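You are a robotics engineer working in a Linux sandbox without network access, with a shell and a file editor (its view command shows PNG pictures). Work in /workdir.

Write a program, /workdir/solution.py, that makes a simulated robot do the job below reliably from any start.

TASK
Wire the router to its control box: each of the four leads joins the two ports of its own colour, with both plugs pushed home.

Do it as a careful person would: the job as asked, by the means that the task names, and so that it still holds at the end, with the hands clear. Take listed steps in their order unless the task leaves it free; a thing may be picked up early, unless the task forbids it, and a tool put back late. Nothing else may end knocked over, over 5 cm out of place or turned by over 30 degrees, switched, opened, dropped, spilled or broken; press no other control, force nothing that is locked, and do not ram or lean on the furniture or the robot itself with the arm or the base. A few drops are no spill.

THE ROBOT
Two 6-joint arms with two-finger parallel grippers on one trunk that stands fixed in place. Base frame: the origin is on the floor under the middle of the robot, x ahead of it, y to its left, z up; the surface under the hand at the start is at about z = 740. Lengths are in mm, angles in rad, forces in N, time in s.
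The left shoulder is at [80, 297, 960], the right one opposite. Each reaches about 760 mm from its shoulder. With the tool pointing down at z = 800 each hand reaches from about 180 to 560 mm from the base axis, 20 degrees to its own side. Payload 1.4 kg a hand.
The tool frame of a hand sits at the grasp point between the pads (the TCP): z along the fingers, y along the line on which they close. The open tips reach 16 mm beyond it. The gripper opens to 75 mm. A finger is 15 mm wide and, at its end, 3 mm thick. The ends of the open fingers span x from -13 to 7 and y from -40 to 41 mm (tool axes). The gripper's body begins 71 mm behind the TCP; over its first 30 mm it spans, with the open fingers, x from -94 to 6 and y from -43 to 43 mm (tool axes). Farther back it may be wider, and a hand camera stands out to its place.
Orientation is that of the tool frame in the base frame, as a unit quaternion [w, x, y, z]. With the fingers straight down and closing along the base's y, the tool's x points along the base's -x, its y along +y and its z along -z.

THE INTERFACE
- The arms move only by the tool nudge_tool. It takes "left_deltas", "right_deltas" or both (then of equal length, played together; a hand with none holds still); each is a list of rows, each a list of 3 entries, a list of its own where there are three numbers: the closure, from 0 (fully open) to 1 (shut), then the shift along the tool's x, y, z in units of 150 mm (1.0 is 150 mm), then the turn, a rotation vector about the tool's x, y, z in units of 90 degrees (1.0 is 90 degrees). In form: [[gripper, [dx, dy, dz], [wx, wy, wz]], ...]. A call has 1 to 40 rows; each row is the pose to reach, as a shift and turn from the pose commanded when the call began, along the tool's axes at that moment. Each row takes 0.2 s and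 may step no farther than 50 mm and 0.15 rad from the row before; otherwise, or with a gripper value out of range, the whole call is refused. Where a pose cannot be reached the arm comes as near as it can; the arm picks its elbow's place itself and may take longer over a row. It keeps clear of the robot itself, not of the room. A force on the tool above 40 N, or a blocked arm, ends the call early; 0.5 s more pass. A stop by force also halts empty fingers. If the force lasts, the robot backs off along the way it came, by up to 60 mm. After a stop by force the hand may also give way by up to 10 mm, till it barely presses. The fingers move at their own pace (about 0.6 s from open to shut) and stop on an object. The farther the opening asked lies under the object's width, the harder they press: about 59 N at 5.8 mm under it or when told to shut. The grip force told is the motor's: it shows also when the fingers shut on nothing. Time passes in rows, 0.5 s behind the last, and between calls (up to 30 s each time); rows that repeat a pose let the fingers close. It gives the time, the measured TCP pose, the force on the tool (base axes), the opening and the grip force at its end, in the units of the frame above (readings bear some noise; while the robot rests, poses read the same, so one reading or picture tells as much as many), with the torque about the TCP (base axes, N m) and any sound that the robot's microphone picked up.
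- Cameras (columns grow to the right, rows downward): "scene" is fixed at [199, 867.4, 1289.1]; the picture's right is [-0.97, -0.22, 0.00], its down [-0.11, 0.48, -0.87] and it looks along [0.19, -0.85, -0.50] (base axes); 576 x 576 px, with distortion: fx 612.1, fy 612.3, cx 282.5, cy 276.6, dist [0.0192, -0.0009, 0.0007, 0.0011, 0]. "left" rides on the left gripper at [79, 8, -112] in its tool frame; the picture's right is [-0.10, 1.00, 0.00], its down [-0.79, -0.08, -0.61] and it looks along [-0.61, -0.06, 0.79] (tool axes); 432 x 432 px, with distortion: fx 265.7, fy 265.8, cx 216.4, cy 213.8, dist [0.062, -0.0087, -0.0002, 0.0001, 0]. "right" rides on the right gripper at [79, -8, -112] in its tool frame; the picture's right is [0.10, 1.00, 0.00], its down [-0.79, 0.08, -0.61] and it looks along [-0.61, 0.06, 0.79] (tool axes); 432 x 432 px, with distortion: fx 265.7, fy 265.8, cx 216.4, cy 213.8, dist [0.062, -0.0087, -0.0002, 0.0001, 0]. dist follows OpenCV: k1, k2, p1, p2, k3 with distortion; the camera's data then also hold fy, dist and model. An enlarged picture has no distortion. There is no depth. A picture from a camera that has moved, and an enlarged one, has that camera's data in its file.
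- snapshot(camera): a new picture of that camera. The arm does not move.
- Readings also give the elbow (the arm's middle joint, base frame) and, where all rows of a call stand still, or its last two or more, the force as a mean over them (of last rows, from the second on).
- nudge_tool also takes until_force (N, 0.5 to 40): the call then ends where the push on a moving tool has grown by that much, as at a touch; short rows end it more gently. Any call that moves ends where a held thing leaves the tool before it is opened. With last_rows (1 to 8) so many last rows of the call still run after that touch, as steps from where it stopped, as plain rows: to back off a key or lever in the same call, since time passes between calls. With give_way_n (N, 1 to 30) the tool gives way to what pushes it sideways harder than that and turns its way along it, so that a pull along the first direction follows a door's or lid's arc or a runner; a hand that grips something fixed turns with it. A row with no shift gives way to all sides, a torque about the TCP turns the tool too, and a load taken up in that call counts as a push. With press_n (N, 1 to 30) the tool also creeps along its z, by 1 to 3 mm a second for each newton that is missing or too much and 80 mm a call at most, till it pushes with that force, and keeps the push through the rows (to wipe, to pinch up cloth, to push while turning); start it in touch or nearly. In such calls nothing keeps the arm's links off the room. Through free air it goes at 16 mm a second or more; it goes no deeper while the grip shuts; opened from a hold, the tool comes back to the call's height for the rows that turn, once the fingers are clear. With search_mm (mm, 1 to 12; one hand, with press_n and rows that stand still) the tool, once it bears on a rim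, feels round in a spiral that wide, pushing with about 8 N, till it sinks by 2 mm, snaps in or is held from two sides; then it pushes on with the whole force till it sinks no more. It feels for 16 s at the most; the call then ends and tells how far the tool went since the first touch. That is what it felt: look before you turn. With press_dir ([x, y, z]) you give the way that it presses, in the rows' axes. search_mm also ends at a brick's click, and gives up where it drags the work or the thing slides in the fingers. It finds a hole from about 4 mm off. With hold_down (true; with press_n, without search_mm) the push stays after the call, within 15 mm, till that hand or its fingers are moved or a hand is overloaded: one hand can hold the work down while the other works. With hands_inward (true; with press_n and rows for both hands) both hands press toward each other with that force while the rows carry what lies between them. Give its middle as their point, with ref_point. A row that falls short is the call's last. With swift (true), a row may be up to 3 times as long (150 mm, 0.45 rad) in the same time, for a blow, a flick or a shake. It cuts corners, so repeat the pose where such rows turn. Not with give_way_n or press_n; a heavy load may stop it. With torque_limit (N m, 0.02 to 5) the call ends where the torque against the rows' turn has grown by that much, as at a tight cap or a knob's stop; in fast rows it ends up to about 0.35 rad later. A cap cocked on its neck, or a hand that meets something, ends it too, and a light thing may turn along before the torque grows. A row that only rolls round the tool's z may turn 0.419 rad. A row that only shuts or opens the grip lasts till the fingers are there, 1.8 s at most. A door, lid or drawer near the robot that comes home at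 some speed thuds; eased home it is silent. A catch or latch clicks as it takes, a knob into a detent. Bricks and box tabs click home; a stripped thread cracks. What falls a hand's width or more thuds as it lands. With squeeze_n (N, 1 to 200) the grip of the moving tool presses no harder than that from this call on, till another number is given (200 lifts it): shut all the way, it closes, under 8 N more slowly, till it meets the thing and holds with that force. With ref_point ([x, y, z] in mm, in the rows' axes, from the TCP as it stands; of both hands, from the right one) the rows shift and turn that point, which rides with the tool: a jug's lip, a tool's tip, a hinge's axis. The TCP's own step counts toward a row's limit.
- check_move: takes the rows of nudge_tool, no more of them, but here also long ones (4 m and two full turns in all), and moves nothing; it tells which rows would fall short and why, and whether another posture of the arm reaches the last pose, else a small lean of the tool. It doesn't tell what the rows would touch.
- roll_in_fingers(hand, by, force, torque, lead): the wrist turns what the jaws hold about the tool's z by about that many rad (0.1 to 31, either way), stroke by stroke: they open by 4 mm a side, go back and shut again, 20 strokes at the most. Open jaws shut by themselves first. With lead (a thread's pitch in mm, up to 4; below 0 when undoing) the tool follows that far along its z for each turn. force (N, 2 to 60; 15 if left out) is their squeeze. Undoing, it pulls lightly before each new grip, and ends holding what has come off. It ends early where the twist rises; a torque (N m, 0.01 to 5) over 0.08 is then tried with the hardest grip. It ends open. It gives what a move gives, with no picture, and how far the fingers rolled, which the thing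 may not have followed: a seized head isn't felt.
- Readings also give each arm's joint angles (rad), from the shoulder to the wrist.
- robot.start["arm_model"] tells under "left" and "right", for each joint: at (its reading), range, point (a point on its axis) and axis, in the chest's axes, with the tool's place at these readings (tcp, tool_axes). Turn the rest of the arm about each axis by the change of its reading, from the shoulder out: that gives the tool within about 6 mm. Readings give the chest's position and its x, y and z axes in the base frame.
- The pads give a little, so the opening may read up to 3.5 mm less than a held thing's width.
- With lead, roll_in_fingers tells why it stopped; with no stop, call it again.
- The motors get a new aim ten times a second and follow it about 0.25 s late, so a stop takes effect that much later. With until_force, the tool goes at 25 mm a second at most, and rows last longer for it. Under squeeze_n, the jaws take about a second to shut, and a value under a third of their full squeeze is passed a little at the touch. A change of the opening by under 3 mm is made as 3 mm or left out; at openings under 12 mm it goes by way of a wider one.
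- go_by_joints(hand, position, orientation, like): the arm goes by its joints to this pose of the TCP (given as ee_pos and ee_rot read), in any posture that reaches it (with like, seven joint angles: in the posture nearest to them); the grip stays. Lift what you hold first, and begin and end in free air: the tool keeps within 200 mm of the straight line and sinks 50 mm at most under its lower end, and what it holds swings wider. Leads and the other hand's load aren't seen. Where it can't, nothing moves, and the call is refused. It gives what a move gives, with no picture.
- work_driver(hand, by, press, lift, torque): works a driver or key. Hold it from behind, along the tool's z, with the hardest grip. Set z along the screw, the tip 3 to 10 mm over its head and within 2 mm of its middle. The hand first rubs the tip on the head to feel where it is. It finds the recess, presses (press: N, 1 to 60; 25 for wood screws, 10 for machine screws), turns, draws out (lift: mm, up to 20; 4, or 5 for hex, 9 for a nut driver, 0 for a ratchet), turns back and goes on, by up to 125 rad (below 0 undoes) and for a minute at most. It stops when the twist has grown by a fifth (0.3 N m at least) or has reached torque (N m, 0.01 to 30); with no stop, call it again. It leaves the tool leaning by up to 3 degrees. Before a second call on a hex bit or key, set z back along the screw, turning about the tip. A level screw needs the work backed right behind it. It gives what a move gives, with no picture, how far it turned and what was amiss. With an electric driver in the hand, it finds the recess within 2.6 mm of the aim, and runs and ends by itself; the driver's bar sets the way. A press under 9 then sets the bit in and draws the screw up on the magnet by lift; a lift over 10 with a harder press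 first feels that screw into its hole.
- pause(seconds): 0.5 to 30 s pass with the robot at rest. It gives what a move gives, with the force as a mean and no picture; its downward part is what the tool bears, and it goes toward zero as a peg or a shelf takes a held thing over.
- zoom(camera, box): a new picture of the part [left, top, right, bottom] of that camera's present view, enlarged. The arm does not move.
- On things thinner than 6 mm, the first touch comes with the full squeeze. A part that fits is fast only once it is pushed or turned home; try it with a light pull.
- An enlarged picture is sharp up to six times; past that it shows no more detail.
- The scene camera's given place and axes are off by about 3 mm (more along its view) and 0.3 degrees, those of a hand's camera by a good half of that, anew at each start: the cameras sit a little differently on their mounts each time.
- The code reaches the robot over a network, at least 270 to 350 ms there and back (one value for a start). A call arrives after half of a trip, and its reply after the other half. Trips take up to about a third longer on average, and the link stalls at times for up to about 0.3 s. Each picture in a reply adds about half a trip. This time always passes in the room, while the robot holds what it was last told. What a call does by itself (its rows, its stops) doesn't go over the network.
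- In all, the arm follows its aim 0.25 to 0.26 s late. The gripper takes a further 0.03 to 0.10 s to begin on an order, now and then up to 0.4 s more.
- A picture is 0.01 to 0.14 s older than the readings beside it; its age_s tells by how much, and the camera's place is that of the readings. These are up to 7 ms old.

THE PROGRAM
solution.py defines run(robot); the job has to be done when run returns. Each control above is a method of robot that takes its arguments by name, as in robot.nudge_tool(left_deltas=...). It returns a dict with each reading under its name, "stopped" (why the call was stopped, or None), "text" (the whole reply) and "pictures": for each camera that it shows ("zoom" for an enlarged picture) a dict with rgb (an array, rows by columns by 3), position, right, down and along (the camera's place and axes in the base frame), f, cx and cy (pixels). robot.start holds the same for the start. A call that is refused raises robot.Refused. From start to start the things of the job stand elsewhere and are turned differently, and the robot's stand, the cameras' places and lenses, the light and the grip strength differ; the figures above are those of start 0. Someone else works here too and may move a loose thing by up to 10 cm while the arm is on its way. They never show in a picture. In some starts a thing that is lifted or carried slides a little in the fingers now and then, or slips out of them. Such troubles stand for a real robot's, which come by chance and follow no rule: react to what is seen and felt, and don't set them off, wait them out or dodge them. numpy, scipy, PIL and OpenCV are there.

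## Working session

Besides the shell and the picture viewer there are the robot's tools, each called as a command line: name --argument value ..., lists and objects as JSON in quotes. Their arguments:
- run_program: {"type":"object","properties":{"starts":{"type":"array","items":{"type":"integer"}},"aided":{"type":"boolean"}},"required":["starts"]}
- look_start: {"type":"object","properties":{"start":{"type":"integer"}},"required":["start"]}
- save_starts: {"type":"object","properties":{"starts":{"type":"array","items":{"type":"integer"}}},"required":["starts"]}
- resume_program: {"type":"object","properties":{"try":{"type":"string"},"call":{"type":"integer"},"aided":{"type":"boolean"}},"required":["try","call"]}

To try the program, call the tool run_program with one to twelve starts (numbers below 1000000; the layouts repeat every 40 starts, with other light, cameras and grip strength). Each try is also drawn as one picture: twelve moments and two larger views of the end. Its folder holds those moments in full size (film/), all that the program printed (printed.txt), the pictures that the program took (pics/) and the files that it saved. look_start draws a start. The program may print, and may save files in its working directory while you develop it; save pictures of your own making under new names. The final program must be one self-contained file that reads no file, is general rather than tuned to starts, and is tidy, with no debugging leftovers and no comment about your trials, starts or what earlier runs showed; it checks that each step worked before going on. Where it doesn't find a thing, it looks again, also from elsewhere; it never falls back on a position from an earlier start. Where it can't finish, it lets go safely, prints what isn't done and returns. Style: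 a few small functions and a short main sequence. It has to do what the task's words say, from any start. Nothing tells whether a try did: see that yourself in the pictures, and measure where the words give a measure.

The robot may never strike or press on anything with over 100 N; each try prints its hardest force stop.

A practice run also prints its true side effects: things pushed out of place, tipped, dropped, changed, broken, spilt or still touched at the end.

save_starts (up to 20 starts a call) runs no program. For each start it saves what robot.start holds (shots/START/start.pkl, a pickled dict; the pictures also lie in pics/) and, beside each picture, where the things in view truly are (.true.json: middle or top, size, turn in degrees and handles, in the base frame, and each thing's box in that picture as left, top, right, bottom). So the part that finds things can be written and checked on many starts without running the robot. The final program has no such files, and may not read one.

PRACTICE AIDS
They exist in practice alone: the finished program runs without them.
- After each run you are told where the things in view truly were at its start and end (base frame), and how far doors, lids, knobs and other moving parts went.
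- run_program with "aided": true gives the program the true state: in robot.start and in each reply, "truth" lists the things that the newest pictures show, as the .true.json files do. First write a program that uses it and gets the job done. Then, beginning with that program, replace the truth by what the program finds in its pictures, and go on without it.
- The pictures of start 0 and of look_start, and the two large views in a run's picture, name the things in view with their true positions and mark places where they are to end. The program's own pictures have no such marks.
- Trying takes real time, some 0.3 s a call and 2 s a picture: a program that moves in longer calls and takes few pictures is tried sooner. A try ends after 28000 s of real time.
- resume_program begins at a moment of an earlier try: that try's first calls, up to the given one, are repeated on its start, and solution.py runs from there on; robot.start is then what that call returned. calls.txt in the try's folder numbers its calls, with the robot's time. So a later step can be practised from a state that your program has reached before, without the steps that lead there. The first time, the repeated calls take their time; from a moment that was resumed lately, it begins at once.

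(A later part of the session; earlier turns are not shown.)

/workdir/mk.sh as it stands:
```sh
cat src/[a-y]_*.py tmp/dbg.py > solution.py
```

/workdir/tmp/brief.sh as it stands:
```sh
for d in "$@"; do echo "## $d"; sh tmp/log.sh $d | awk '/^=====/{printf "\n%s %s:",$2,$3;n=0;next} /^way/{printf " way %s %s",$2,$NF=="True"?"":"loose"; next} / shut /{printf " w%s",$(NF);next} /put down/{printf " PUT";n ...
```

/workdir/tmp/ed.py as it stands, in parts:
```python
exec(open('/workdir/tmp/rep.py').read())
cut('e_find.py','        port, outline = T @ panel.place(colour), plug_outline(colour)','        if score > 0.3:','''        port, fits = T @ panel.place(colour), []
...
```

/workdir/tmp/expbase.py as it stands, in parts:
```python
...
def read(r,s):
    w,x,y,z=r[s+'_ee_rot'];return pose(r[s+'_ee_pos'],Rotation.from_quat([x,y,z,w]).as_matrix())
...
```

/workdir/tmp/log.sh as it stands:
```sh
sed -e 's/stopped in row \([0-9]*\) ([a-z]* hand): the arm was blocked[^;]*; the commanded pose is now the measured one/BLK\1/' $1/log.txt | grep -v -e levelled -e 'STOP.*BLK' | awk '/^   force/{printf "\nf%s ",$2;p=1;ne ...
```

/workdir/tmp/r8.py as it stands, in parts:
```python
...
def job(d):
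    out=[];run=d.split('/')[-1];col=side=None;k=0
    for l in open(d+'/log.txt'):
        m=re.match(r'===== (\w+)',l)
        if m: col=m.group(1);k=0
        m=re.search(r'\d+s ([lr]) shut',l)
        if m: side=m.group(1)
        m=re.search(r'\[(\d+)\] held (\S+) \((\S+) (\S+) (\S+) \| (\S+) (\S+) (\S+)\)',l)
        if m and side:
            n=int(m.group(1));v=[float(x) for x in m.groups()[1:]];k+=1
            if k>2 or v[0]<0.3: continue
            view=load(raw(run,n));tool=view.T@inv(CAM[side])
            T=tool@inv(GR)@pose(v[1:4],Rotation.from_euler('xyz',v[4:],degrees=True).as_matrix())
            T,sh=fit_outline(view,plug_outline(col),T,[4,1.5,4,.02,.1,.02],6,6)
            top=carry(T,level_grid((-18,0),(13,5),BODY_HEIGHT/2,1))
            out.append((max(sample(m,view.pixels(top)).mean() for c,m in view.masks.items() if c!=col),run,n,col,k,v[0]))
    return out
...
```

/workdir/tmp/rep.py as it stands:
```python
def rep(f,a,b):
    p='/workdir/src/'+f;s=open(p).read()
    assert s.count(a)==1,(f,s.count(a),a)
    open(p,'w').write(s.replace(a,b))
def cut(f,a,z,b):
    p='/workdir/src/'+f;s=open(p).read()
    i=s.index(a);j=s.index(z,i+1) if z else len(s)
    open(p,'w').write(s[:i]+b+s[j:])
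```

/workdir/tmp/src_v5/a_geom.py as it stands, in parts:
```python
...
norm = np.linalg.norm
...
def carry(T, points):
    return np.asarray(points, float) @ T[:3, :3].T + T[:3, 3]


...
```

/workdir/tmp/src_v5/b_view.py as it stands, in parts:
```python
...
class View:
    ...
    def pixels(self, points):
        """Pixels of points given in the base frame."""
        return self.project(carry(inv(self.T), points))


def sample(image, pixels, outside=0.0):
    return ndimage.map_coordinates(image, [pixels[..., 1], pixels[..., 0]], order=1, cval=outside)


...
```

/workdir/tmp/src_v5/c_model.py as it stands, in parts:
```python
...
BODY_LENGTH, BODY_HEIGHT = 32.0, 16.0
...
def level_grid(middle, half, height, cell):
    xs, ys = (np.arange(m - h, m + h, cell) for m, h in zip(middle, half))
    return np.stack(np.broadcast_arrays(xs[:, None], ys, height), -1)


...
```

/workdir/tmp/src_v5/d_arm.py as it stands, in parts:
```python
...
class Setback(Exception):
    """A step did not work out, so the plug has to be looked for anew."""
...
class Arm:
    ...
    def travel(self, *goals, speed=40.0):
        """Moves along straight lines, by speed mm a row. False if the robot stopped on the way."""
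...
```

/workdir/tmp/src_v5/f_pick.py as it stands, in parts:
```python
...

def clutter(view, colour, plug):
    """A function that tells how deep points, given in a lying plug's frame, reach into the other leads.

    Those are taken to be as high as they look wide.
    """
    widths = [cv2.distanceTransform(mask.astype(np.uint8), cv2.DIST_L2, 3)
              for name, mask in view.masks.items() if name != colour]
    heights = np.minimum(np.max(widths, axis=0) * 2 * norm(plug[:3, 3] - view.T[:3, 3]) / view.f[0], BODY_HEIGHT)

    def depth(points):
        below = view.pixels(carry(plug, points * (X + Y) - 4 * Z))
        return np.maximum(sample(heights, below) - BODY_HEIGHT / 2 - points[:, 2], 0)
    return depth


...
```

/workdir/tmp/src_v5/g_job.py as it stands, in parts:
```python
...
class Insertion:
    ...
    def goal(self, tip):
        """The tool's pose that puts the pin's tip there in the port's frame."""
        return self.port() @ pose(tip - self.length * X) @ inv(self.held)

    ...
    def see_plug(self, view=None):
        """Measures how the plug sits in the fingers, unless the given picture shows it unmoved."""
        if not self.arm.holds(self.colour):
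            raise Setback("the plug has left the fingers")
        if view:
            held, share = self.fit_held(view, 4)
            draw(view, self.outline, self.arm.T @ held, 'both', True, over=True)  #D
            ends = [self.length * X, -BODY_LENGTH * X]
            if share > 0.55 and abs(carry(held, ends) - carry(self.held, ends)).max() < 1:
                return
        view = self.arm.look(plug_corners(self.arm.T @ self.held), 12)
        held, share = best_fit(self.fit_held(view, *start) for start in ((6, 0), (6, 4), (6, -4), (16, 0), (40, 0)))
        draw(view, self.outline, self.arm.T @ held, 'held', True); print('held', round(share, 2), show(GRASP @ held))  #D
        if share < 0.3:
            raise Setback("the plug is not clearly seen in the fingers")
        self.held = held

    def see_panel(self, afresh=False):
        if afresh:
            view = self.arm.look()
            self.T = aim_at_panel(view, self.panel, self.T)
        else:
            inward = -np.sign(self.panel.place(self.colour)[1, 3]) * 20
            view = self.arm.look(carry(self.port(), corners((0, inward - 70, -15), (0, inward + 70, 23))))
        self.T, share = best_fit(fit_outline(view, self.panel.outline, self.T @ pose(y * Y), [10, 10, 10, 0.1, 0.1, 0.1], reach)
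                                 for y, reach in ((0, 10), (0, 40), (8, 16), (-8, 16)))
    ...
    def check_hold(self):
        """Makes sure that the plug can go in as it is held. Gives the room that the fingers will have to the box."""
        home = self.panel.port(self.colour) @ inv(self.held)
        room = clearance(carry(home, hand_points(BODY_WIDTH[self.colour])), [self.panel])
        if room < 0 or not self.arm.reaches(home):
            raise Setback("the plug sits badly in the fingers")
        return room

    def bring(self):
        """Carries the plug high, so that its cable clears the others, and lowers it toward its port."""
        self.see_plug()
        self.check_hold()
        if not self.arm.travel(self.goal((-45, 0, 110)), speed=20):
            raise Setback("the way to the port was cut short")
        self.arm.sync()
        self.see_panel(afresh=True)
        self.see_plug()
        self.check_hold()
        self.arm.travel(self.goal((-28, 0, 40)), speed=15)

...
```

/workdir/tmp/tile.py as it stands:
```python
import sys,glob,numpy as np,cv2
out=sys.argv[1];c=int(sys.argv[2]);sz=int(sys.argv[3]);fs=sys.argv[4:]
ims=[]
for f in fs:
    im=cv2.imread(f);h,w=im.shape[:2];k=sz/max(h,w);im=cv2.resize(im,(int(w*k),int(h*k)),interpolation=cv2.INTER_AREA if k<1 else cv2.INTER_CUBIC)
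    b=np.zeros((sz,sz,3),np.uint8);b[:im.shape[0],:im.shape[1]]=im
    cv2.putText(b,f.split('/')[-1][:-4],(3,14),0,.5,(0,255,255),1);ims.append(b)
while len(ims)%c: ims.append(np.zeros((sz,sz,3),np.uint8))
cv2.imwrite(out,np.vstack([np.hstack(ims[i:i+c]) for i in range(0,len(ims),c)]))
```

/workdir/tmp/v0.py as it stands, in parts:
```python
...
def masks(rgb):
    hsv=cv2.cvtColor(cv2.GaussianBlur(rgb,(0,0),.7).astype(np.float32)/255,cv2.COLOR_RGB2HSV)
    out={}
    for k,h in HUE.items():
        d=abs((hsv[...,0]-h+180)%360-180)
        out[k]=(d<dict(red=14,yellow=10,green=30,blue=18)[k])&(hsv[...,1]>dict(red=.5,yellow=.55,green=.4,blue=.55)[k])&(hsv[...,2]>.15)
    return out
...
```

View /workdir/tmp/t.png

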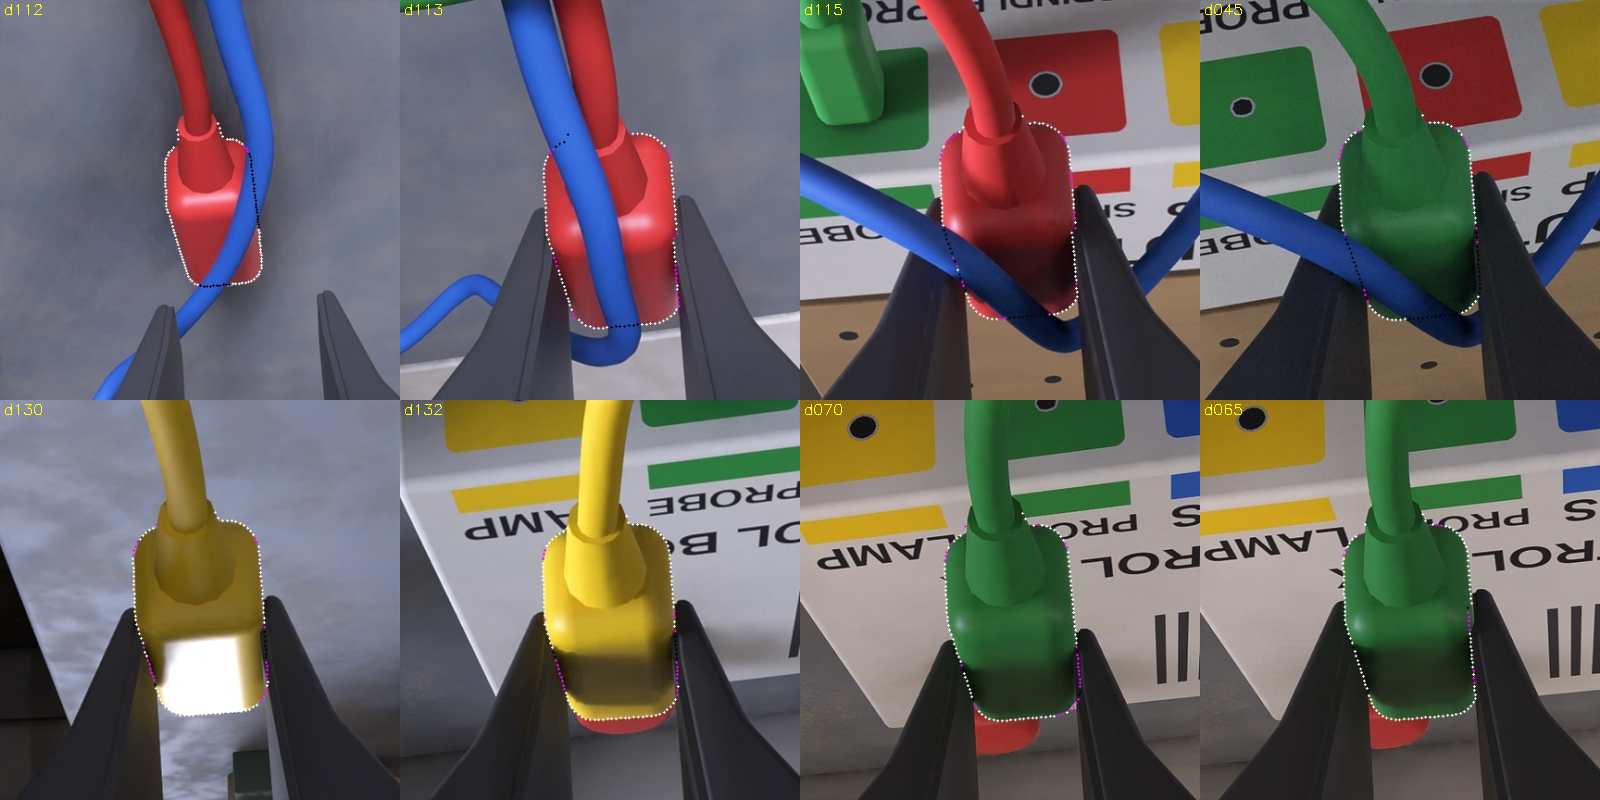

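```bash
cd /workdir && awk '/===== red left/{p=1} /===== red right/{p=0} p' runs/026_start35/log.txt | cut -c1-170 | head -70
```

```text
===== red left 7
[85] green 0.57 -0.2; blue 0.47 -0.4; panel blue 0.94 (490.3 246.7 785.0 | 0.0 -0.2 -0.3)
[86] plug red 1.0 (325.6 395.4 746.5 | -0.6 -0.5 99.2)
costs {'left': 1, 'right': 'x'}
[87] plug red 1.0 (325.1 402.8 751.0 | -2.7 -1.2 98.2)
way 1.0 (0.0 0.0 0.3 | 0.0 0.0 0.0) 31 True
[88] plug red 0.98 (322.7 403.5 752.3 | -2.0 -1.8 98.6)
[89] plug red 0.97 (321.9 402.8 752.3 | -1.9 -1.9 98.6)
416s l down 17 [-1.  -1.8  0.8 -0.4 -0.2 -0.4] F [-1. -0.  3.] w 30.8  
418s l down 9 [ 0.3 -0.5 -1.9 -0.3 -0.   0. ] F [-1. -0.  4.] w 30.8  
419s l down 0 [-0.9 -0.2 -9.5 -0.4  1.1  0.4] F [-2. -2. 15.] w 31.0  
422s l blocked [-1.6  0.3 -7.5 -0.5  1.   0.5] F [-3. -8. 29.] w 31.0  
red plug, left box: the fingers do not get down beside the plug
===== red left 7
[90] green 0.58 -0.4; blue 0.47 -0.4; panel blue 0.95 (490.5 244.7 785.0 | -0.0 -0.3 -0.7)
[91] plug red 1.0 (326.6 394.4 746.7 | -1.2 -0.6 98.8)
costs {'left': 16, 'right': 'x'}
[92] plug red 1.0 (327.9 404.8 751.6 | -2.6 -1.7 98.9)
way 23.0 (-0.5 1.9 0.3 | 0.0 0.0 15.0) 32 True
[93] plug red 0.98 (321.5 400.7 751.4 | -2.6 -0.3 98.4)
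[94] plug red 0.98 (320.9 400.1 751.4 | -2.7 -0.4 98.3)
453s l down 17 [-0.6  0.3  0.5 -0.3 -0.2 -0.2] F [-0. -1.  3.] w 31.8  
455s l down 9 [-0.6  0.9 -0.6 -0.4 -0.2 -0.1] F [ 1. -1.  4.] w 31.8  
456s l down 0 [-0.6  2.1 -7.9 -0.1 -0.4  0.4] F [ 2. -3. 13.] w 31.7  
459s l blocked [-0.   2.  -6.9  0.   0.5  0.5] F [ 1. -1. 23.] w 31.8  
red plug, left box: the fingers do not get down beside the plug
===== red left 10
[95] green 0.57 -0.3; blue 0.48 -0.3; panel blue 0.94 (490.1 244.3 785.0 | 0.0 -0.2 -0.6)
[96] plug red 0.99 (326.1 393.9 746.5 | -1.1 -0.6 98.9)
costs {'left': 16, 'right': 'x'}
[97] plug red 1.0 (327.7 405.0 752.0 | -2.9 -1.6 98.8)
way 26.0 (-0.1 2.1 3.7 | 10.9 -1.4 7.4) 35 False
[98] plug red 0.98 (321.7 401.7 750.7 | -2.7 -0.4 98.0)
[99] plug red 0.97 (320.7 401.1 750.1 | -2.8 -0.9 97.8)
491s l down 17 [ 0.5 -0.8  0.9 -0.  -0.4 -0.1] F [-1.  1.  3.] w 34.8  
493s l down 9 [ 0.8 -0.   0.1 -0.1 -0.4 -0.2] F [0. 1. 2.] w 34.8  
494s l down 0 [ 0.1 -1.9 -3.1 -0.7 -0.   0.1] F [-3. -0.  6.] w 34.9  
499s l shut  F [1. 0. 3.] w 0.0  
red plug, left box: the fingers did not shut on the plug
===== red left 4
[100] green 0.54 -0.5; blue 0.48 -0.4; panel blue 0.95 (490.1 244.2 785.0 | -0.0 -0.3 -0.7)
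[101] plug red 0.69 (300.8 391.7 747.2 | -0.7 -0.7 101.9)
costs {'left': 16, 'right': 'x'}
[102] plug red 0.72 (302.9 403.2 750.1 | -3.7 -2.3 101.7)
way 41.0 (0.0 -3.7 3.5 | 22.0 0.0 0.0) 27 False
[103] plug red 0.91 (296.2 400.5 748.7 | -2.8 -1.4 100.7)
[104] plug red 0.89 (295.4 400.0 748.5 | -2.8 -1.4 100.6)
535s l down 17 [ 1.  -0.7  1.  -0.4 -0.2  0.2] F [-1.  1.  2.] w 27.0  
537s l down 9 [-0.6  1.9 -1.3  0.3 -0.3 -0.2] F [ 0. -2.  3.] w 27.0  
538s l down 0 [-0.6 -2.1 -1.1 -0.2 -0.2 -0.2] F [ 1. -1.  5.] w 27.0  
543s l shut  F [-2.  1.  6.] w 15.2  
552s l put down (327.5 391.4 748.0 | 0.0 0.0 101.9) F [-1. -1. 10.] w 15.1  
red plug, left box: the plug needs a better place for a firm grasp
===== red left 13
[105] green 0.57 -0.2; blue 0.52 -0.4; panel blue 0.95 (490.0 244.6 785.0 | 0.0 -0.2 -0.7)
[106] plug red 1.0 (329.4 393.1 746.8 | -0.6 -0.0 95.6)
costs {'left': 16, 'right': 'x'}
[107] plug red 1.0 (331.7 404.0 751.8 | -2.7 -2.1 96.0)
way 16.0 (-0.5 -4.1 0.3 | 0.0 0.0 -15.0) 36 True
[108] plug red 0.98 (326.8 402.7 754.6 | -2.4 -1.4 95.7)
[109] plug red 0.98 (325.9 402.2 754.3 | -2.4 -1.5 95.7)
586s l down 17 [ 1.  -1.4  0.5 -0.5 -0.4  0.1] F [0. 1. 3.] w 36.8  
587s l down 9 [-0.5  0.7 -0.6 -0.2 -0.3 -0.4] F [ 0. -1.  3.] w 36.8  
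588s l down 0 [-0.7  0.9 -0.2 -0.1 -0.5 -0. ] F [ 0. -2.  4.] w 36.8  
590s l shut  F [-0. -1.  3.] w 14.9  
[110] held 0.66 (1.0 3.3 -0.4 | -0.7 -1.1 0.3)
[111] [112] held 0.78 (-0.5 3.2 0.2 | -0.7 -0.2 0.3)
[113] 605s l tip (-18.0 0.3 -3.1 | 0.2 0.4 -0.5) 0.45 F [-1. -2.  4.] w 14.8  
[114] 607s l tip (-12.2 0.1 -1.3 | -0.3 -0.8 -0.4) 0.53 F [-1. -1.  4.] w 14.8  
[115] 610s l tip (-6.9 0.0 -0.2 | -0.5 -1.9 -0.4) 0.57 F [-2. -0.  3.] w 14.8  
```

```bash
cd /workdir && python3 tmp/tile.py tmp/t.png 4 400 runs/026_start35/d08{6,7,8,9}.jpg runs/026_start35/d09{4,9}.jpg runs/026_start35/d1{09,10}.jpg
```

```text
(no output)
```

View /workdir/tmp/t.png

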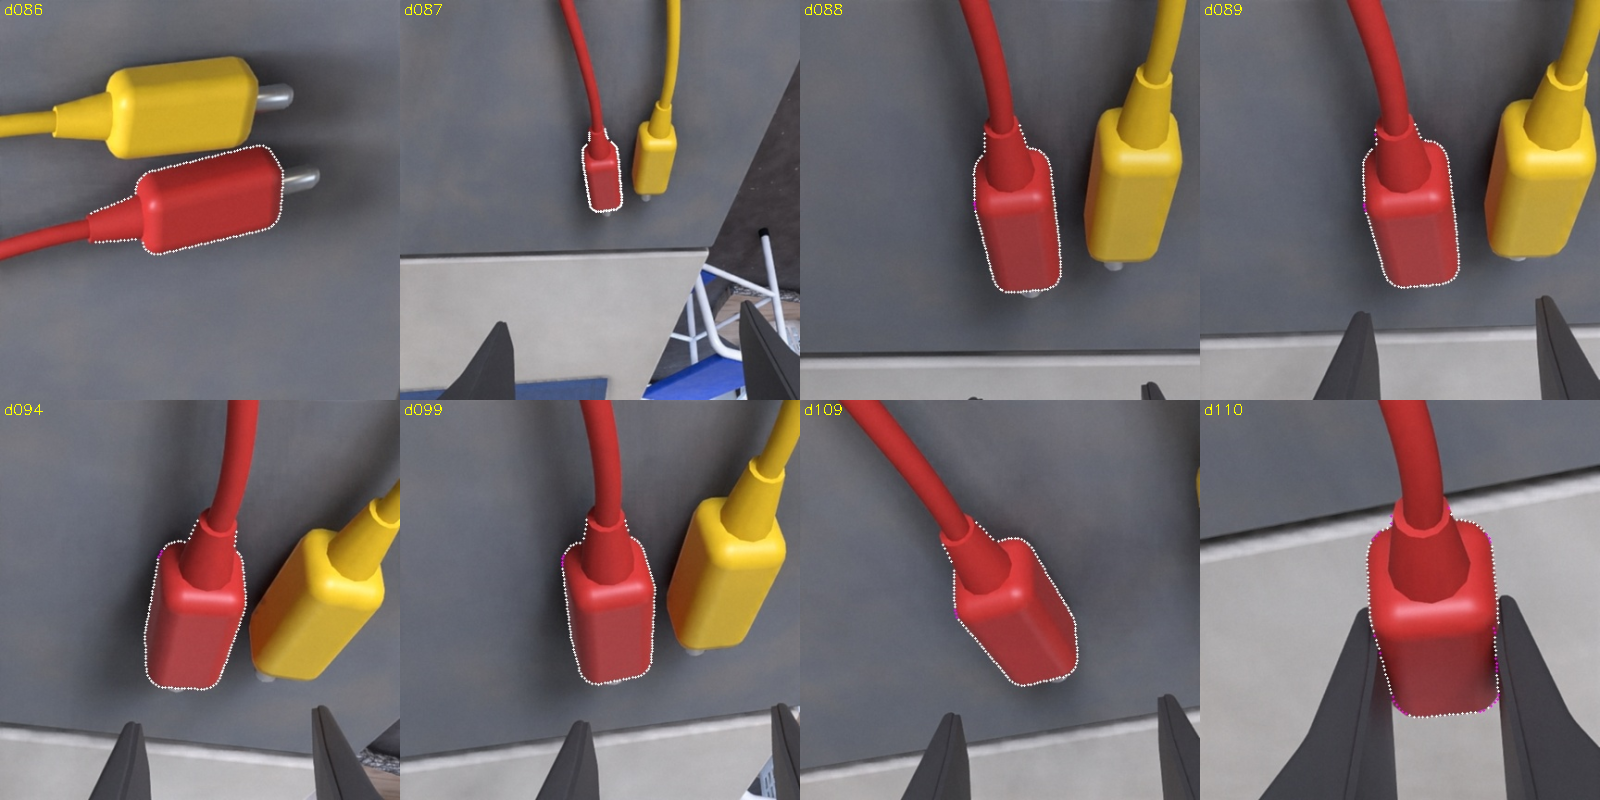

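```bash
cd /workdir && cat > tmp/e.py <<'E'
exec(open('/workdir/tmp/rep.py').read())
cut('f_pick.py','def clutter(','    def depth(points):','''def clutter(view, colour, plug):
    """A function that tells how deep points, given in a lying plug's frame, reach into the other leads.

    Cables are taken to be as high as they look wide; whatever looks much wider is a plug.
    """
    def inside(region):
        return cv2.distanceTransform(region.astype(np.uint8), cv2.DIST_L2, 3) * norm(plug[:3, 3] - view.T[:3, 3]) / view.f[0]

    heights = 2 * np.max([inside(mask) for name, mask in view.masks.items() if name != colour], axis=0)
    heights[inside(heights < 11) < 7.5] = BODY_HEIGHT

''')
rep('g_job.py','''        self.held = held

''','''        self.held = held
        return view

    def is_hooked(self, view):
        """Whether another lead runs over the held plug, between the fingers."""
        top = view.pixels(carry(self.arm.T @ self.held, level_grid((-18, 0), (13, 5), BODY_HEIGHT / 2, 1)))
        return any(sample(mask * (view.strengths[name] > 20), top).mean() > 0.08
                   for name, mask in view.masks.items() if name != self.colour)

''')
rep('g_job.py','''        self.see_plug()
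        self.check_hold()
        if not self.arm.travel(self.goal((-45, 0, 110)), speed=20):''','''        if self.is_hooked(self.see_plug()):
            raise Setback("another lead is caught between the fingers")
        self.check_hold()
        if not self.arm.travel(self.goal((-45, 0, 110)), speed=20):''')
rep('g_job.py','''.max() < 1:
                return
''','''.max() < 1:
                return view
''')
E
python3 tmp/e.py && sed -i 's/max(sample(m,view.pixels(top))/max(sample(m*(view.strengths[c]>20),view.pixels(top))/' tmp/r8.py && python3 tmp/r8.py 018 020 026
```

```text
596
0.538 026_start34 115 red 2 0.61
0.441 018_start21 64 green 2 0.51
0.416 020_start22 45 green 2 0.52
0.401 026_start34 113 red 1 0.69
0.255 018_start21 62 green 1 0.4
0.191 026_start22 47 green 1 0.56
0.179 020_start22 43 green 1 0.6
0.138 020_start17 132 yellow 2 0.72
0.052 020_start19 70 green 2 0.71
0.029 018_start5 78 green 2 0.72
0.026 018_start18 161 yellow 2 0.59
0.023 026_start19 65 green 2 0.81
0.005 020_start20 157 yellow 2 0.64
0.000 020_start6 67 green 2 0.66
0.000 026_start35 171 yellow 2 0.7
0.000 026_start35 169 yellow 1 0.57
```

```bash
cd /workdir && sh mk.sh && python3 -m pyflakes solution.py 2>&1 | head
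```

```text
python3.13: No module named pyflakes
```

run_program --starts '[21,22,34,35,36,38,39]'

```text
start 21: the program ran to its end; ended at 889 s after 540 calls; force stops 1, the hardest at 40 N; side effects: none; picture: runs/027_start21/film.png
truly, at the start (base frame, mm): yellow lead middle [296.0, 39.0, 743.0]; yellow plug middle [284.0, 296.0, 748.0], turned 2.0 degrees; yellow plug middle [318.0, -219.0, 748.0], turned -176.0 degrees; red lead middle [318.0, 133.0, 744.0]; red plug middle [307.0, 391.0, 748.0], turned 1.0 degrees; red plug middle [319.0, -123.0, 748.0], turned -176.0 degrees; green lead middle [435.0, 35.0, 745.0]; green plug middle [401.0, 292.0, 748.0], turned 5.0 degrees; green plug middle [451.0, -223.0, 748.0], turned -176.0 degrees; blue lead middle [418.0, 111.0, 743.0]; blue plug middle [426.0, 371.0, 748.0], turned -3.0 degrees; blue plug middle [424.0, -147.0, 748.0], turned -170.0 degrees; short divider middle [430.0, -279.0, 789.0], turned 0.0 degrees; short divider middle [430.0, -325.0, 789.0], turned 0.0 degrees; side slat middle [410.0, -380.0, 763.0], turned 0.0 degrees
truly, at the end (base frame, mm): yellow lead middle [394.0, 65.0, 775.0]; yellow plug middle [473.0, 273.0, 785.0], turned -89.0 degrees; yellow plug middle [473.0, -139.0, 785.0], turned -90.0 degrees; red lead middle [347.0, 111.0, 759.0]; red plug middle [473.0, 227.0, 785.0], turned -90.0 degrees; red plug middle [473.0, -1.0, 785.0], turned -90.0 degrees; green lead middle [372.0, 24.0, 757.0]; green plug middle [475.0, 181.0, 785.0], turned -90.0 degrees; green plug middle [475.0, -93.0, 785.0], turned -90.0 degrees; blue lead middle [379.0, 125.0, 762.0]; blue plug middle [474.0, 318.0, 785.0], turned -89.0 degrees; blue plug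 middle [474.0, -47.0, 785.0], turned -90.0 degrees; side slat middle [410.0, -456.0, 763.0], turned 0.0 degrees; side slat middle [410.0, -418.0, 763.0], turned 0.0 degrees; side slat middle [410.0, -380.0, 763.0], turned 0.0 degrees; short divider middle [430.0, -325.0, 789.0], turned 0.0 degrees
All eight plugs are home.

start 22: the program ran to its end; ended at 902 s after 530 calls; force stops 0; side effects: none; picture: runs/027_start22/film.png
truly, at the start (base frame, mm): yellow lead middle [344.0, 141.0, 743.0]; yellow plug middle [346.0, 400.0, 748.0], turned 0.0 degrees; yellow plug middle [343.0, -119.0, 748.0], turned 180.0 degrees; red lead middle [395.0, 160.0, 743.0]; red plug middle [395.0, 420.0, 748.0], turned 0.0 degrees; red plug middle [395.0, -100.0, 748.0], turned -180.0 degrees; green lead middle [413.0, 76.0, 743.0]; green plug middle [450.0, 335.0, 748.0], turned -8.0 degrees; green plug middle [379.0, -184.0, 748.0], turned 173.0 degrees; blue lead middle [487.0, 191.0, 743.0]; blue plug middle [479.0, 452.0, 748.0], turned 2.0 degrees; blue plug middle [498.0, -70.0, 748.0], turned -178.0 degrees; short divider middle [480.0, -229.0, 789.0], turned 0.0 degrees; short divider middle [480.0, -275.0, 789.0], turned 0.0 degrees; side slat middle [460.0, -330.0, 763.0], turned 0.0 degrees
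truly, at the end (base frame, mm): yellow lead middle [443.0, 116.0, 775.0]; yellow plug middle [523.0, 323.0, 785.0], turned -89.0 degrees; yellow plug middle [523.0, -89.0, 786.0], turned -90.0 degrees; red lead middle [408.0, 156.0, 759.0]; red plug middle [523.0, 277.0, 785.0], turned -90.0 degrees; red plug middle [523.0, 49.0, 785.0], turned -90.0 degrees; green lead middle [424.0, 76.0, 759.0]; green plug middle [525.0, 231.0, 785.0], turned -90.0 degrees; green plug middle [525.0, -43.0, 785.0], turned -89.0 degrees; blue lead middle [425.0, 180.0, 761.0]; blue plug middle [524.0, 369.0, 784.0], turned -90.0 degrees; blue plug middle [524.0, 3.0, 785.0], turned -91.0 degrees; handle bar middle [362.0, -590.0, 749.0], turned -90.0 degrees; side slat middle [460.0, -406.0, 763.0], turned 0.0 degrees; side slat middle [460.0, -368.0, 763.0], turned 0.0 degrees; side slat middle [460.0, -330.0, 763.0], turned 0.0 degrees
All eight plugs are home.

start 34: the program ran to its end; ended at 925 s after 534 calls; force stops 0; side effects: none; picture: runs/027_start34/film.png
truly, at the start (base frame, mm): yellow lead middle [364.0, 16.0, 744.0]; yellow plug middle [332.0, 270.0, 748.0], turned -3.0 degrees; yellow plug middle [380.0, -237.0, 748.0], turned 168.0 degrees; red lead middle [371.0, -2.0, 743.0]; red plug middle [396.0, 256.0, 748.0], turned 4.0 degrees; red plug middle [331.0, -259.0, 748.0], turned 173.0 degrees; green lead middle [436.0, 45.0, 743.0]; green plug middle [440.0, 307.0, 748.0], turned -1.0 degrees; green plug middle [433.0, -217.0, 748.0], turned 179.0 degrees; blue lead middle [499.0, 80.0, 743.0]; blue plug middle [484.0, 341.0, 748.0], turned 4.0 degrees; blue plug middle [518.0, -181.0, 748.0], turned -176.0 degrees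; short divider middle [480.0, -279.0, 789.0], turned 0.0 degrees; short divider middle [480.0, -325.0, 789.0], turned 0.0 degrees; side slat middle [460.0, -380.0, 763.0], turned 0.0 degrees
truly, at the end (base frame, mm): yellow lead middle [443.0, 65.0, 773.0]; yellow plug middle [523.0, 273.0, 785.0], turned -89.0 degrees; yellow plug middle [523.0, -139.0, 785.0], turned -90.0 degrees; red lead middle [419.0, 76.0, 761.0]; red plug middle [523.0, 227.0, 785.0], turned -91.0 degrees; red plug middle [523.0, -1.0, 785.0], turned -90.0 degrees; green lead middle [406.0, 52.0, 759.0]; green plug middle [525.0, 181.0, 785.0], turned -90.0 degrees; green plug middle [525.0, -93.0, 785.0], turned -90.0 degrees; blue lead middle [427.0, 130.0, 759.0]; blue plug middle [524.0, 319.0, 785.0], turned -90.0 degrees; blue plug middle [524.0, -47.0, 785.0], turned -91.0 degrees; side slat middle [460.0, -456.0, 763.0], turned 0.0 degrees; side slat middle [460.0, -418.0, 763.0], turned 0.0 degrees; side slat middle [460.0, -380.0, 763.0], turned 0.0 degrees; handle bar middle [362.0, -640.0, 749.0], turned -90.0 degrees
All eight plugs are home.

start 35: the program ran to its end; ended at 860 s after 527 calls; force stops 0; side effects: none; picture: runs/027_start35/film.png
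truly, at the start (base frame, mm): yellow lead middle [308.0, 109.0, 743.0]; yellow plug middle [304.0, 369.0, 748.0], turned 1.0 degrees; yellow plug middle [313.0, -151.0, 748.0], turned -179.0 degrees; red lead middle [344.0, 121.0, 743.0]; red plug middle [342.0, 381.0, 748.0], turned 0.0 degrees; red plug middle [346.0, -138.0, 748.0], turned -180.0 degrees; green lead middle [403.0, 114.0, 743.0]; green plug middle [416.0, 375.0, 748.0], turned -3.0 degrees; green plug middle [391.0, -148.0, 748.0], turned 177.0 degrees; blue lead middle [451.0, 138.0, 743.0]; blue plug middle [464.0, 399.0, 748.0], turned -2.0 degrees; blue plug middle [441.0, -124.0, 748.0], turned 178.0 degrees; side slat middle [410.0, -418.0, 763.0], turned 0.0 degrees; side slat middle [410.0, -456.0, 763.0], turned 0.0 degrees; side slat middle [410.0, -380.0, 763.0], turned 0.0 degrees; short divider middle [430.0, -325.0, 789.0], turned 0.0 degrees
truly, at the end (base frame, mm): yellow lead middle [393.0, 69.0, 765.0]; yellow plug middle [473.0, 272.0, 785.0], turned -88.0 degrees; yellow plug middle [473.0, -139.0, 785.0], turned -91.0 degrees; red lead middle [347.0, 117.0, 761.0]; red plug middle [473.0, 227.0, 785.0], turned -90.0 degrees; red plug middle [473.0, -1.0, 785.0], turned -90.0 degrees; green lead middle [370.0, 41.0, 759.0]; green plug middle [475.0, 181.0, 785.0], turned -90.0 degrees; green plug middle [475.0, -93.0, 785.0], turned 24.0 degrees; blue lead middle [379.0, 134.0, 757.0]; blue plug middle [474.0, 319.0, 785.0], turned -90.0 degrees; blue plug middle [474.0, -47.0, 785.0], turned -90.0 degrees; side slat middle [410.0, -456.0, 763.0], turned 0.0 degrees; side slat middle [410.0, -418.0, 763.0], turned 0.0 degrees; side slat middle [410.0, -380.0, 763.0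], turned 0.0 degrees; short divider middle [430.0, -325.0, 789.0], turned 0.0 degrees
All eight plugs are home.

start 36: the program ran to its end; ended at 719 s after 446 calls; force stops 0; side effects: none; picture: runs/027_start36/film.png
truly, at the start (base frame, mm): yellow lead middle [288.0, 134.0, 743.0]; yellow plug middle [290.0, 394.0, 748.0], turned 0.0 degrees; yellow plug middle [285.0, -126.0, 748.0], turned 177.0 degrees; red lead middle [340.0, 105.0, 743.0]; red plug middle [354.0, 364.0, 748.0], turned -3.0 degrees; red plug middle [327.0, -154.0, 748.0], turned 177.0 degrees; green lead middle [312.0, 7.0, 743.0]; green plug middle [324.0, 269.0, 748.0], turned -3.0 degrees; green plug middle [298.0, -255.0, 748.0], turned 174.0 degrees; blue lead middle [448.0, 100.0, 743.0]; blue plug middle [433.0, 361.0, 748.0], turned 4.0 degrees; blue plug middle [466.0, -161.0, 748.0], turned -176.0 degrees; short divider middle [430.0, -279.0, 789.0], turned 0.0 degrees; short divider middle [430.0, -325.0, 789.0], turned 0.0 degrees; side slat middle [410.0, -380.0, 763.0], turned 0.0 degrees
truly, at the end (base frame, mm): yellow lead middle [389.0, 66.0, 765.0]; yellow plug middle [473.0, 273.0, 785.0], turned -89.0 degrees; yellow plug middle [472.0, -138.0, 785.0], turned -93.0 degrees; red lead middle [370.0, 92.0, 760.0]; red plug middle [473.0, 227.0, 785.0], turned -90.0 degrees; red plug middle [473.0, -1.0, 785.0], turned -90.0 degrees; green lead middle [374.0, 22.0, 761.0]; green plug middle [475.0, 181.0, 785.0], turned -90.0 degrees; green plug middle [475.0, -93.0, 785.0], turned -90.0 degrees; blue lead middle [380.0, 134.0, 756.0]; blue plug middle [474.0, 319.0, 784.0], turned -89.0 degrees; blue plug middle [474.0, -47.0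, 785.0], turned -90.0 degrees; side slat middle [410.0, -456.0, 763.0], turned 0.0 degrees; side slat middle [410.0, -418.0, 763.0], turned 0.0 degrees; side slat middle [410.0, -380.0, 763.0], turned 0.0 degrees; short divider middle [430.0, -325.0, 789.0], turned 0.0 degrees
All eight plugs are home.

start 38: the program ran to its end; ended at 1804 s after 1009 calls; force stops 0; side effects: none; picture: runs/027_start38/film.png
truly, at the start (base frame, mm): yellow lead middle [287.0, 116.0, 743.0]; yellow plug middle [289.0, 375.0, 748.0], turned 0.0 degrees; yellow plug middle [286.0, -144.0, 748.0], turned 180.0 degrees; red lead middle [341.0, 161.0, 743.0]; red plug middle [338.0, 421.0, 748.0], turned 1.0 degrees; red plug middle [344.0, -98.0, 748.0], turned -179.0 degrees; green lead middle [413.0, 93.0, 743.0]; green plug middle [409.0, 355.0, 748.0], turned 1.0 degrees; green plug middle [422.0, -169.0, 748.0], turned -178.0 degrees; blue lead middle [439.0, 174.0, 743.0]; blue plug middle [443.0, 435.0, 748.0], turned -1.0 degrees; blue plug middle [433.0, -88.0, 748.0], turned 174.0 degrees; short divider middle [430.0, -229.0, 789.0], turned 0.0 degrees; short divider middle [430.0, -275.0, 789.0], turned 0.0 degrees; side slat middle [410.0, -330.0, 763.0], turned 0.0 degrees; side slat middle [410.0, -368.0, 763.0], turned 0.0 degrees
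truly, at the end (base frame, mm): yellow lead middle [393.0, 121.0, 775.0]; yellow plug middle [473.0, 323.0, 785.0], turned -90.0 degrees; yellow plug middle [472.0, -89.0, 785.0], turned -91.0 degrees; red lead middle [348.0, 166.0, 760.0]; red plug middle [473.0, 277.0, 785.0], turned -90.0 degrees; red plug middle [473.0, 49.0, 785.0], turned -90.0 degrees; green lead middle [355.0, 94.0, 758.0]; green plug middle [475.0, 231.0, 785.0], turned -90.0 degrees; green plug middle [475.0, -43.0, 785.0], turned -90.0 degrees; blue lead middle [341.0, 173.0, 761.0]; blue plug middle [326.0, 376.0, 753.0], turned -141.0 degrees; blue plug middle [474.0, 3.0, 785.0], turned -90.0 degrees; side slat middle [410.0, -406.0, 763.0], turned 0.0 degrees; handle bar middle [312.0, -590.0, 749.0], turned -90.0 degrees; side slat middle [410.0, -368.0, 763.0], turned 0.0 degrees; side slat middle [410.0, -330.0, 763.0], turned 0.0 degrees
Not done: blue plug at the left box

start 39: the program ran to its end; ended at 804 s after 484 calls; force stops 0; side effects: none; picture: runs/027_start39/film.png
truly, at the start (base frame, mm): yellow lead middle [347.0, 106.0, 743.0]; yellow plug middle [353.0, 366.0, 748.0], turned -1.0 degrees; yellow plug middle [342.0, -154.0, 748.0], turned 179.0 degrees; red lead middle [375.0, 246.0, 743.0]; red plug middle [375.0, 506.0, 748.0], turned 0.0 degrees; red plug middle [377.0, -14.0, 748.0], turned -180.0 degrees; green lead middle [442.0, 194.0, 743.0]; green plug middle [427.0, 455.0, 748.0], turned 3.0 degrees; green plug middle [457.0, -68.0, 748.0], turned -177.0 degrees; blue lead middle [510.0, 243.0, 743.0]; blue plug middle [512.0, 504.0, 748.0], turned 0.0 degrees; blue plug middle [511.0, -19.0, 748.0], turned 180.0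 degrees; short divider middle [480.0, -179.0, 789.0], turned 0.0 degrees; short divider middle [480.0, -225.0, 789.0], turned 0.0 degrees; side slat middle [460.0, -280.0, 763.0], turned 0.0 degrees; side slat middle [460.0, -318.0, 763.0], turned 0.0 degrees
truly, at the end (base frame, mm): yellow lead middle [442.0, 165.0, 776.0]; yellow plug middle [523.0, 372.0, 785.0], turned -89.0 degrees; yellow plug middle [523.0, -39.0, 785.0], turned -91.0 degrees; red lead middle [398.0, 214.0, 760.0]; red plug middle [523.0, 327.0, 785.0], turned -90.0 degrees; red plug middle [523.0, 99.0, 785.0], turned -90.0 degrees; green lead middle [404.0, 143.0, 759.0]; green plug middle [525.0, 281.0, 785.0], turned -90.0 degrees; green plug middle [525.0, 7.0, 785.0], turned -90.0 degrees; blue lead middle [429.0, 235.0, 758.0]; blue plug middle [524.0, 419.0, 785.0], turned -90.0 degrees; blue plug middle [525.0, 53.0, 785.0], turned -90.0 degrees; handle bar middle [362.0, -540.0, 749.0], turned -90.0 degrees; side slat middle [460.0, -356.0, 763.0], turned 0.0 degrees; side slat middle [460.0, -318.0, 763.0], turned 0.0 degrees; caddy floor middle [515.0, -540.0, 749.0], turned -90.0 degrees
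All eight plugs are home.
```

```bash
cd /workdir; sh tmp/brief.sh runs/027_start38 runs/027_start21 runs/027_start22 runs/027_start34 runs/027_start35 runs/027_start36 runs/027_start39 | grep -v '^[a-z]* [a-z]*: way [0-9.]*  w[0-9.]* f19s*$'
```

```text
## runs/027_start38

green left: way 8.0  w15.0 PUT STOP !another lead is caught between the fingers!
green left: way 16.0  wpop PUT !another lead is caught between the fingers!
green left: way 17.0 loose w14.9 PUT !the plug needs a better place for a firm grasp!
green left: way 8.0  w15.0 PUT !another lead is caught between the fingers!
blue left: way 70.0 loose w15.0 PUT !the plug needs a better place for a firm grasp!
blue left: way 1.0  w14.9 PUT !the plug needs a better place for a firm grasp!
blue left: way 9.0  w14.7 STOP PUT !the plug needs a better place for a firm grasp!
blue left: way 24.0  STOP !the hand met something!
blue left: way 36.0 loose STOP !the hand met something!
blue left: way 24.0  STOP !the hand met something!
blue left: way 36.0 loose STOP !the hand met something!
blue left: STOP way 39.0  w15.0 PUT !the plug needs a better place for a firm grasp!
blue left: way 1.0  w14.9 PUT !the plug needs a better place for a firm grasp!
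blue left: way 16.0  w15.0 PUT !the plug needs a better place for a firm grasp!
yellow right: f19 f25 f30
blue left: way 1.0  w15.0 PUT !the plug needs a better place for a firm grasp!
blue left: way 1.0  w14.9 PUT !the plug needs a better place for a firm grasp!
blue left: way 1.0  w14.7 PUT !the plug needs a better place for a firm grasp!
blue left: way 16.0  w14.9 PUT !the plug needs a better place for a firm grasp!
blue left: way 1.0  w14.9 PUT !the plug needs a better place for a firm grasp!
Not done: blue plug at the left box
## runs/027_start21

green left: way 17.0  w15.1 PUT !the plug is not clearly seen in the fingers!
green left: way 9.0  w16.0 STOP PUT !the plug is not clearly seen in the fingers!
green left: way 21.0  w15.0 PUT !another lead is caught between the fingers!
red right: way 17.0 loose w14.8 PUT !the plug needs a better place for a firm grasp!
All eight plugs are home.
## runs/027_start22

green left: way 1.0  w15.0 PUT !another lead is caught between the fingers!
green right: way 24.0  w15.0 f19 f25
yellow right: way 31.0  w15.0 f12 f19s
blue left: f19 f25
All eight plugs are home.
## runs/027_start34

green left: way 17.0 loose w15.0 PUT !the plug needs a better place for a firm grasp!
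red left: way 17.0  w15.0 PUT !another lead is caught between the fingers!
red left: way 22.0 loose w15.5 PUT !the plug needs a better place for a firm grasp!
blue left: f19 f25
All eight plugs are home.
## runs/027_start35

blue left: way 23.0 loose w17.3 PUT !the plug needs a better place for a firm grasp!
blue left: way 1.0  !the fingers do not get down beside the plug!
blue left: way 23.0  w17.0 PUT !the plug is not clearly seen in the fingers!
blue right: way 1.0  !the fingers do not get down beside the plug!
All eight plugs are home.
## runs/027_start36

All eight plugs are home.
## runs/027_start39

blue right: way 18.0 loose w16.7 PUT !the plug needs a better place for a firm grasp!
All eight plugs are home.
```

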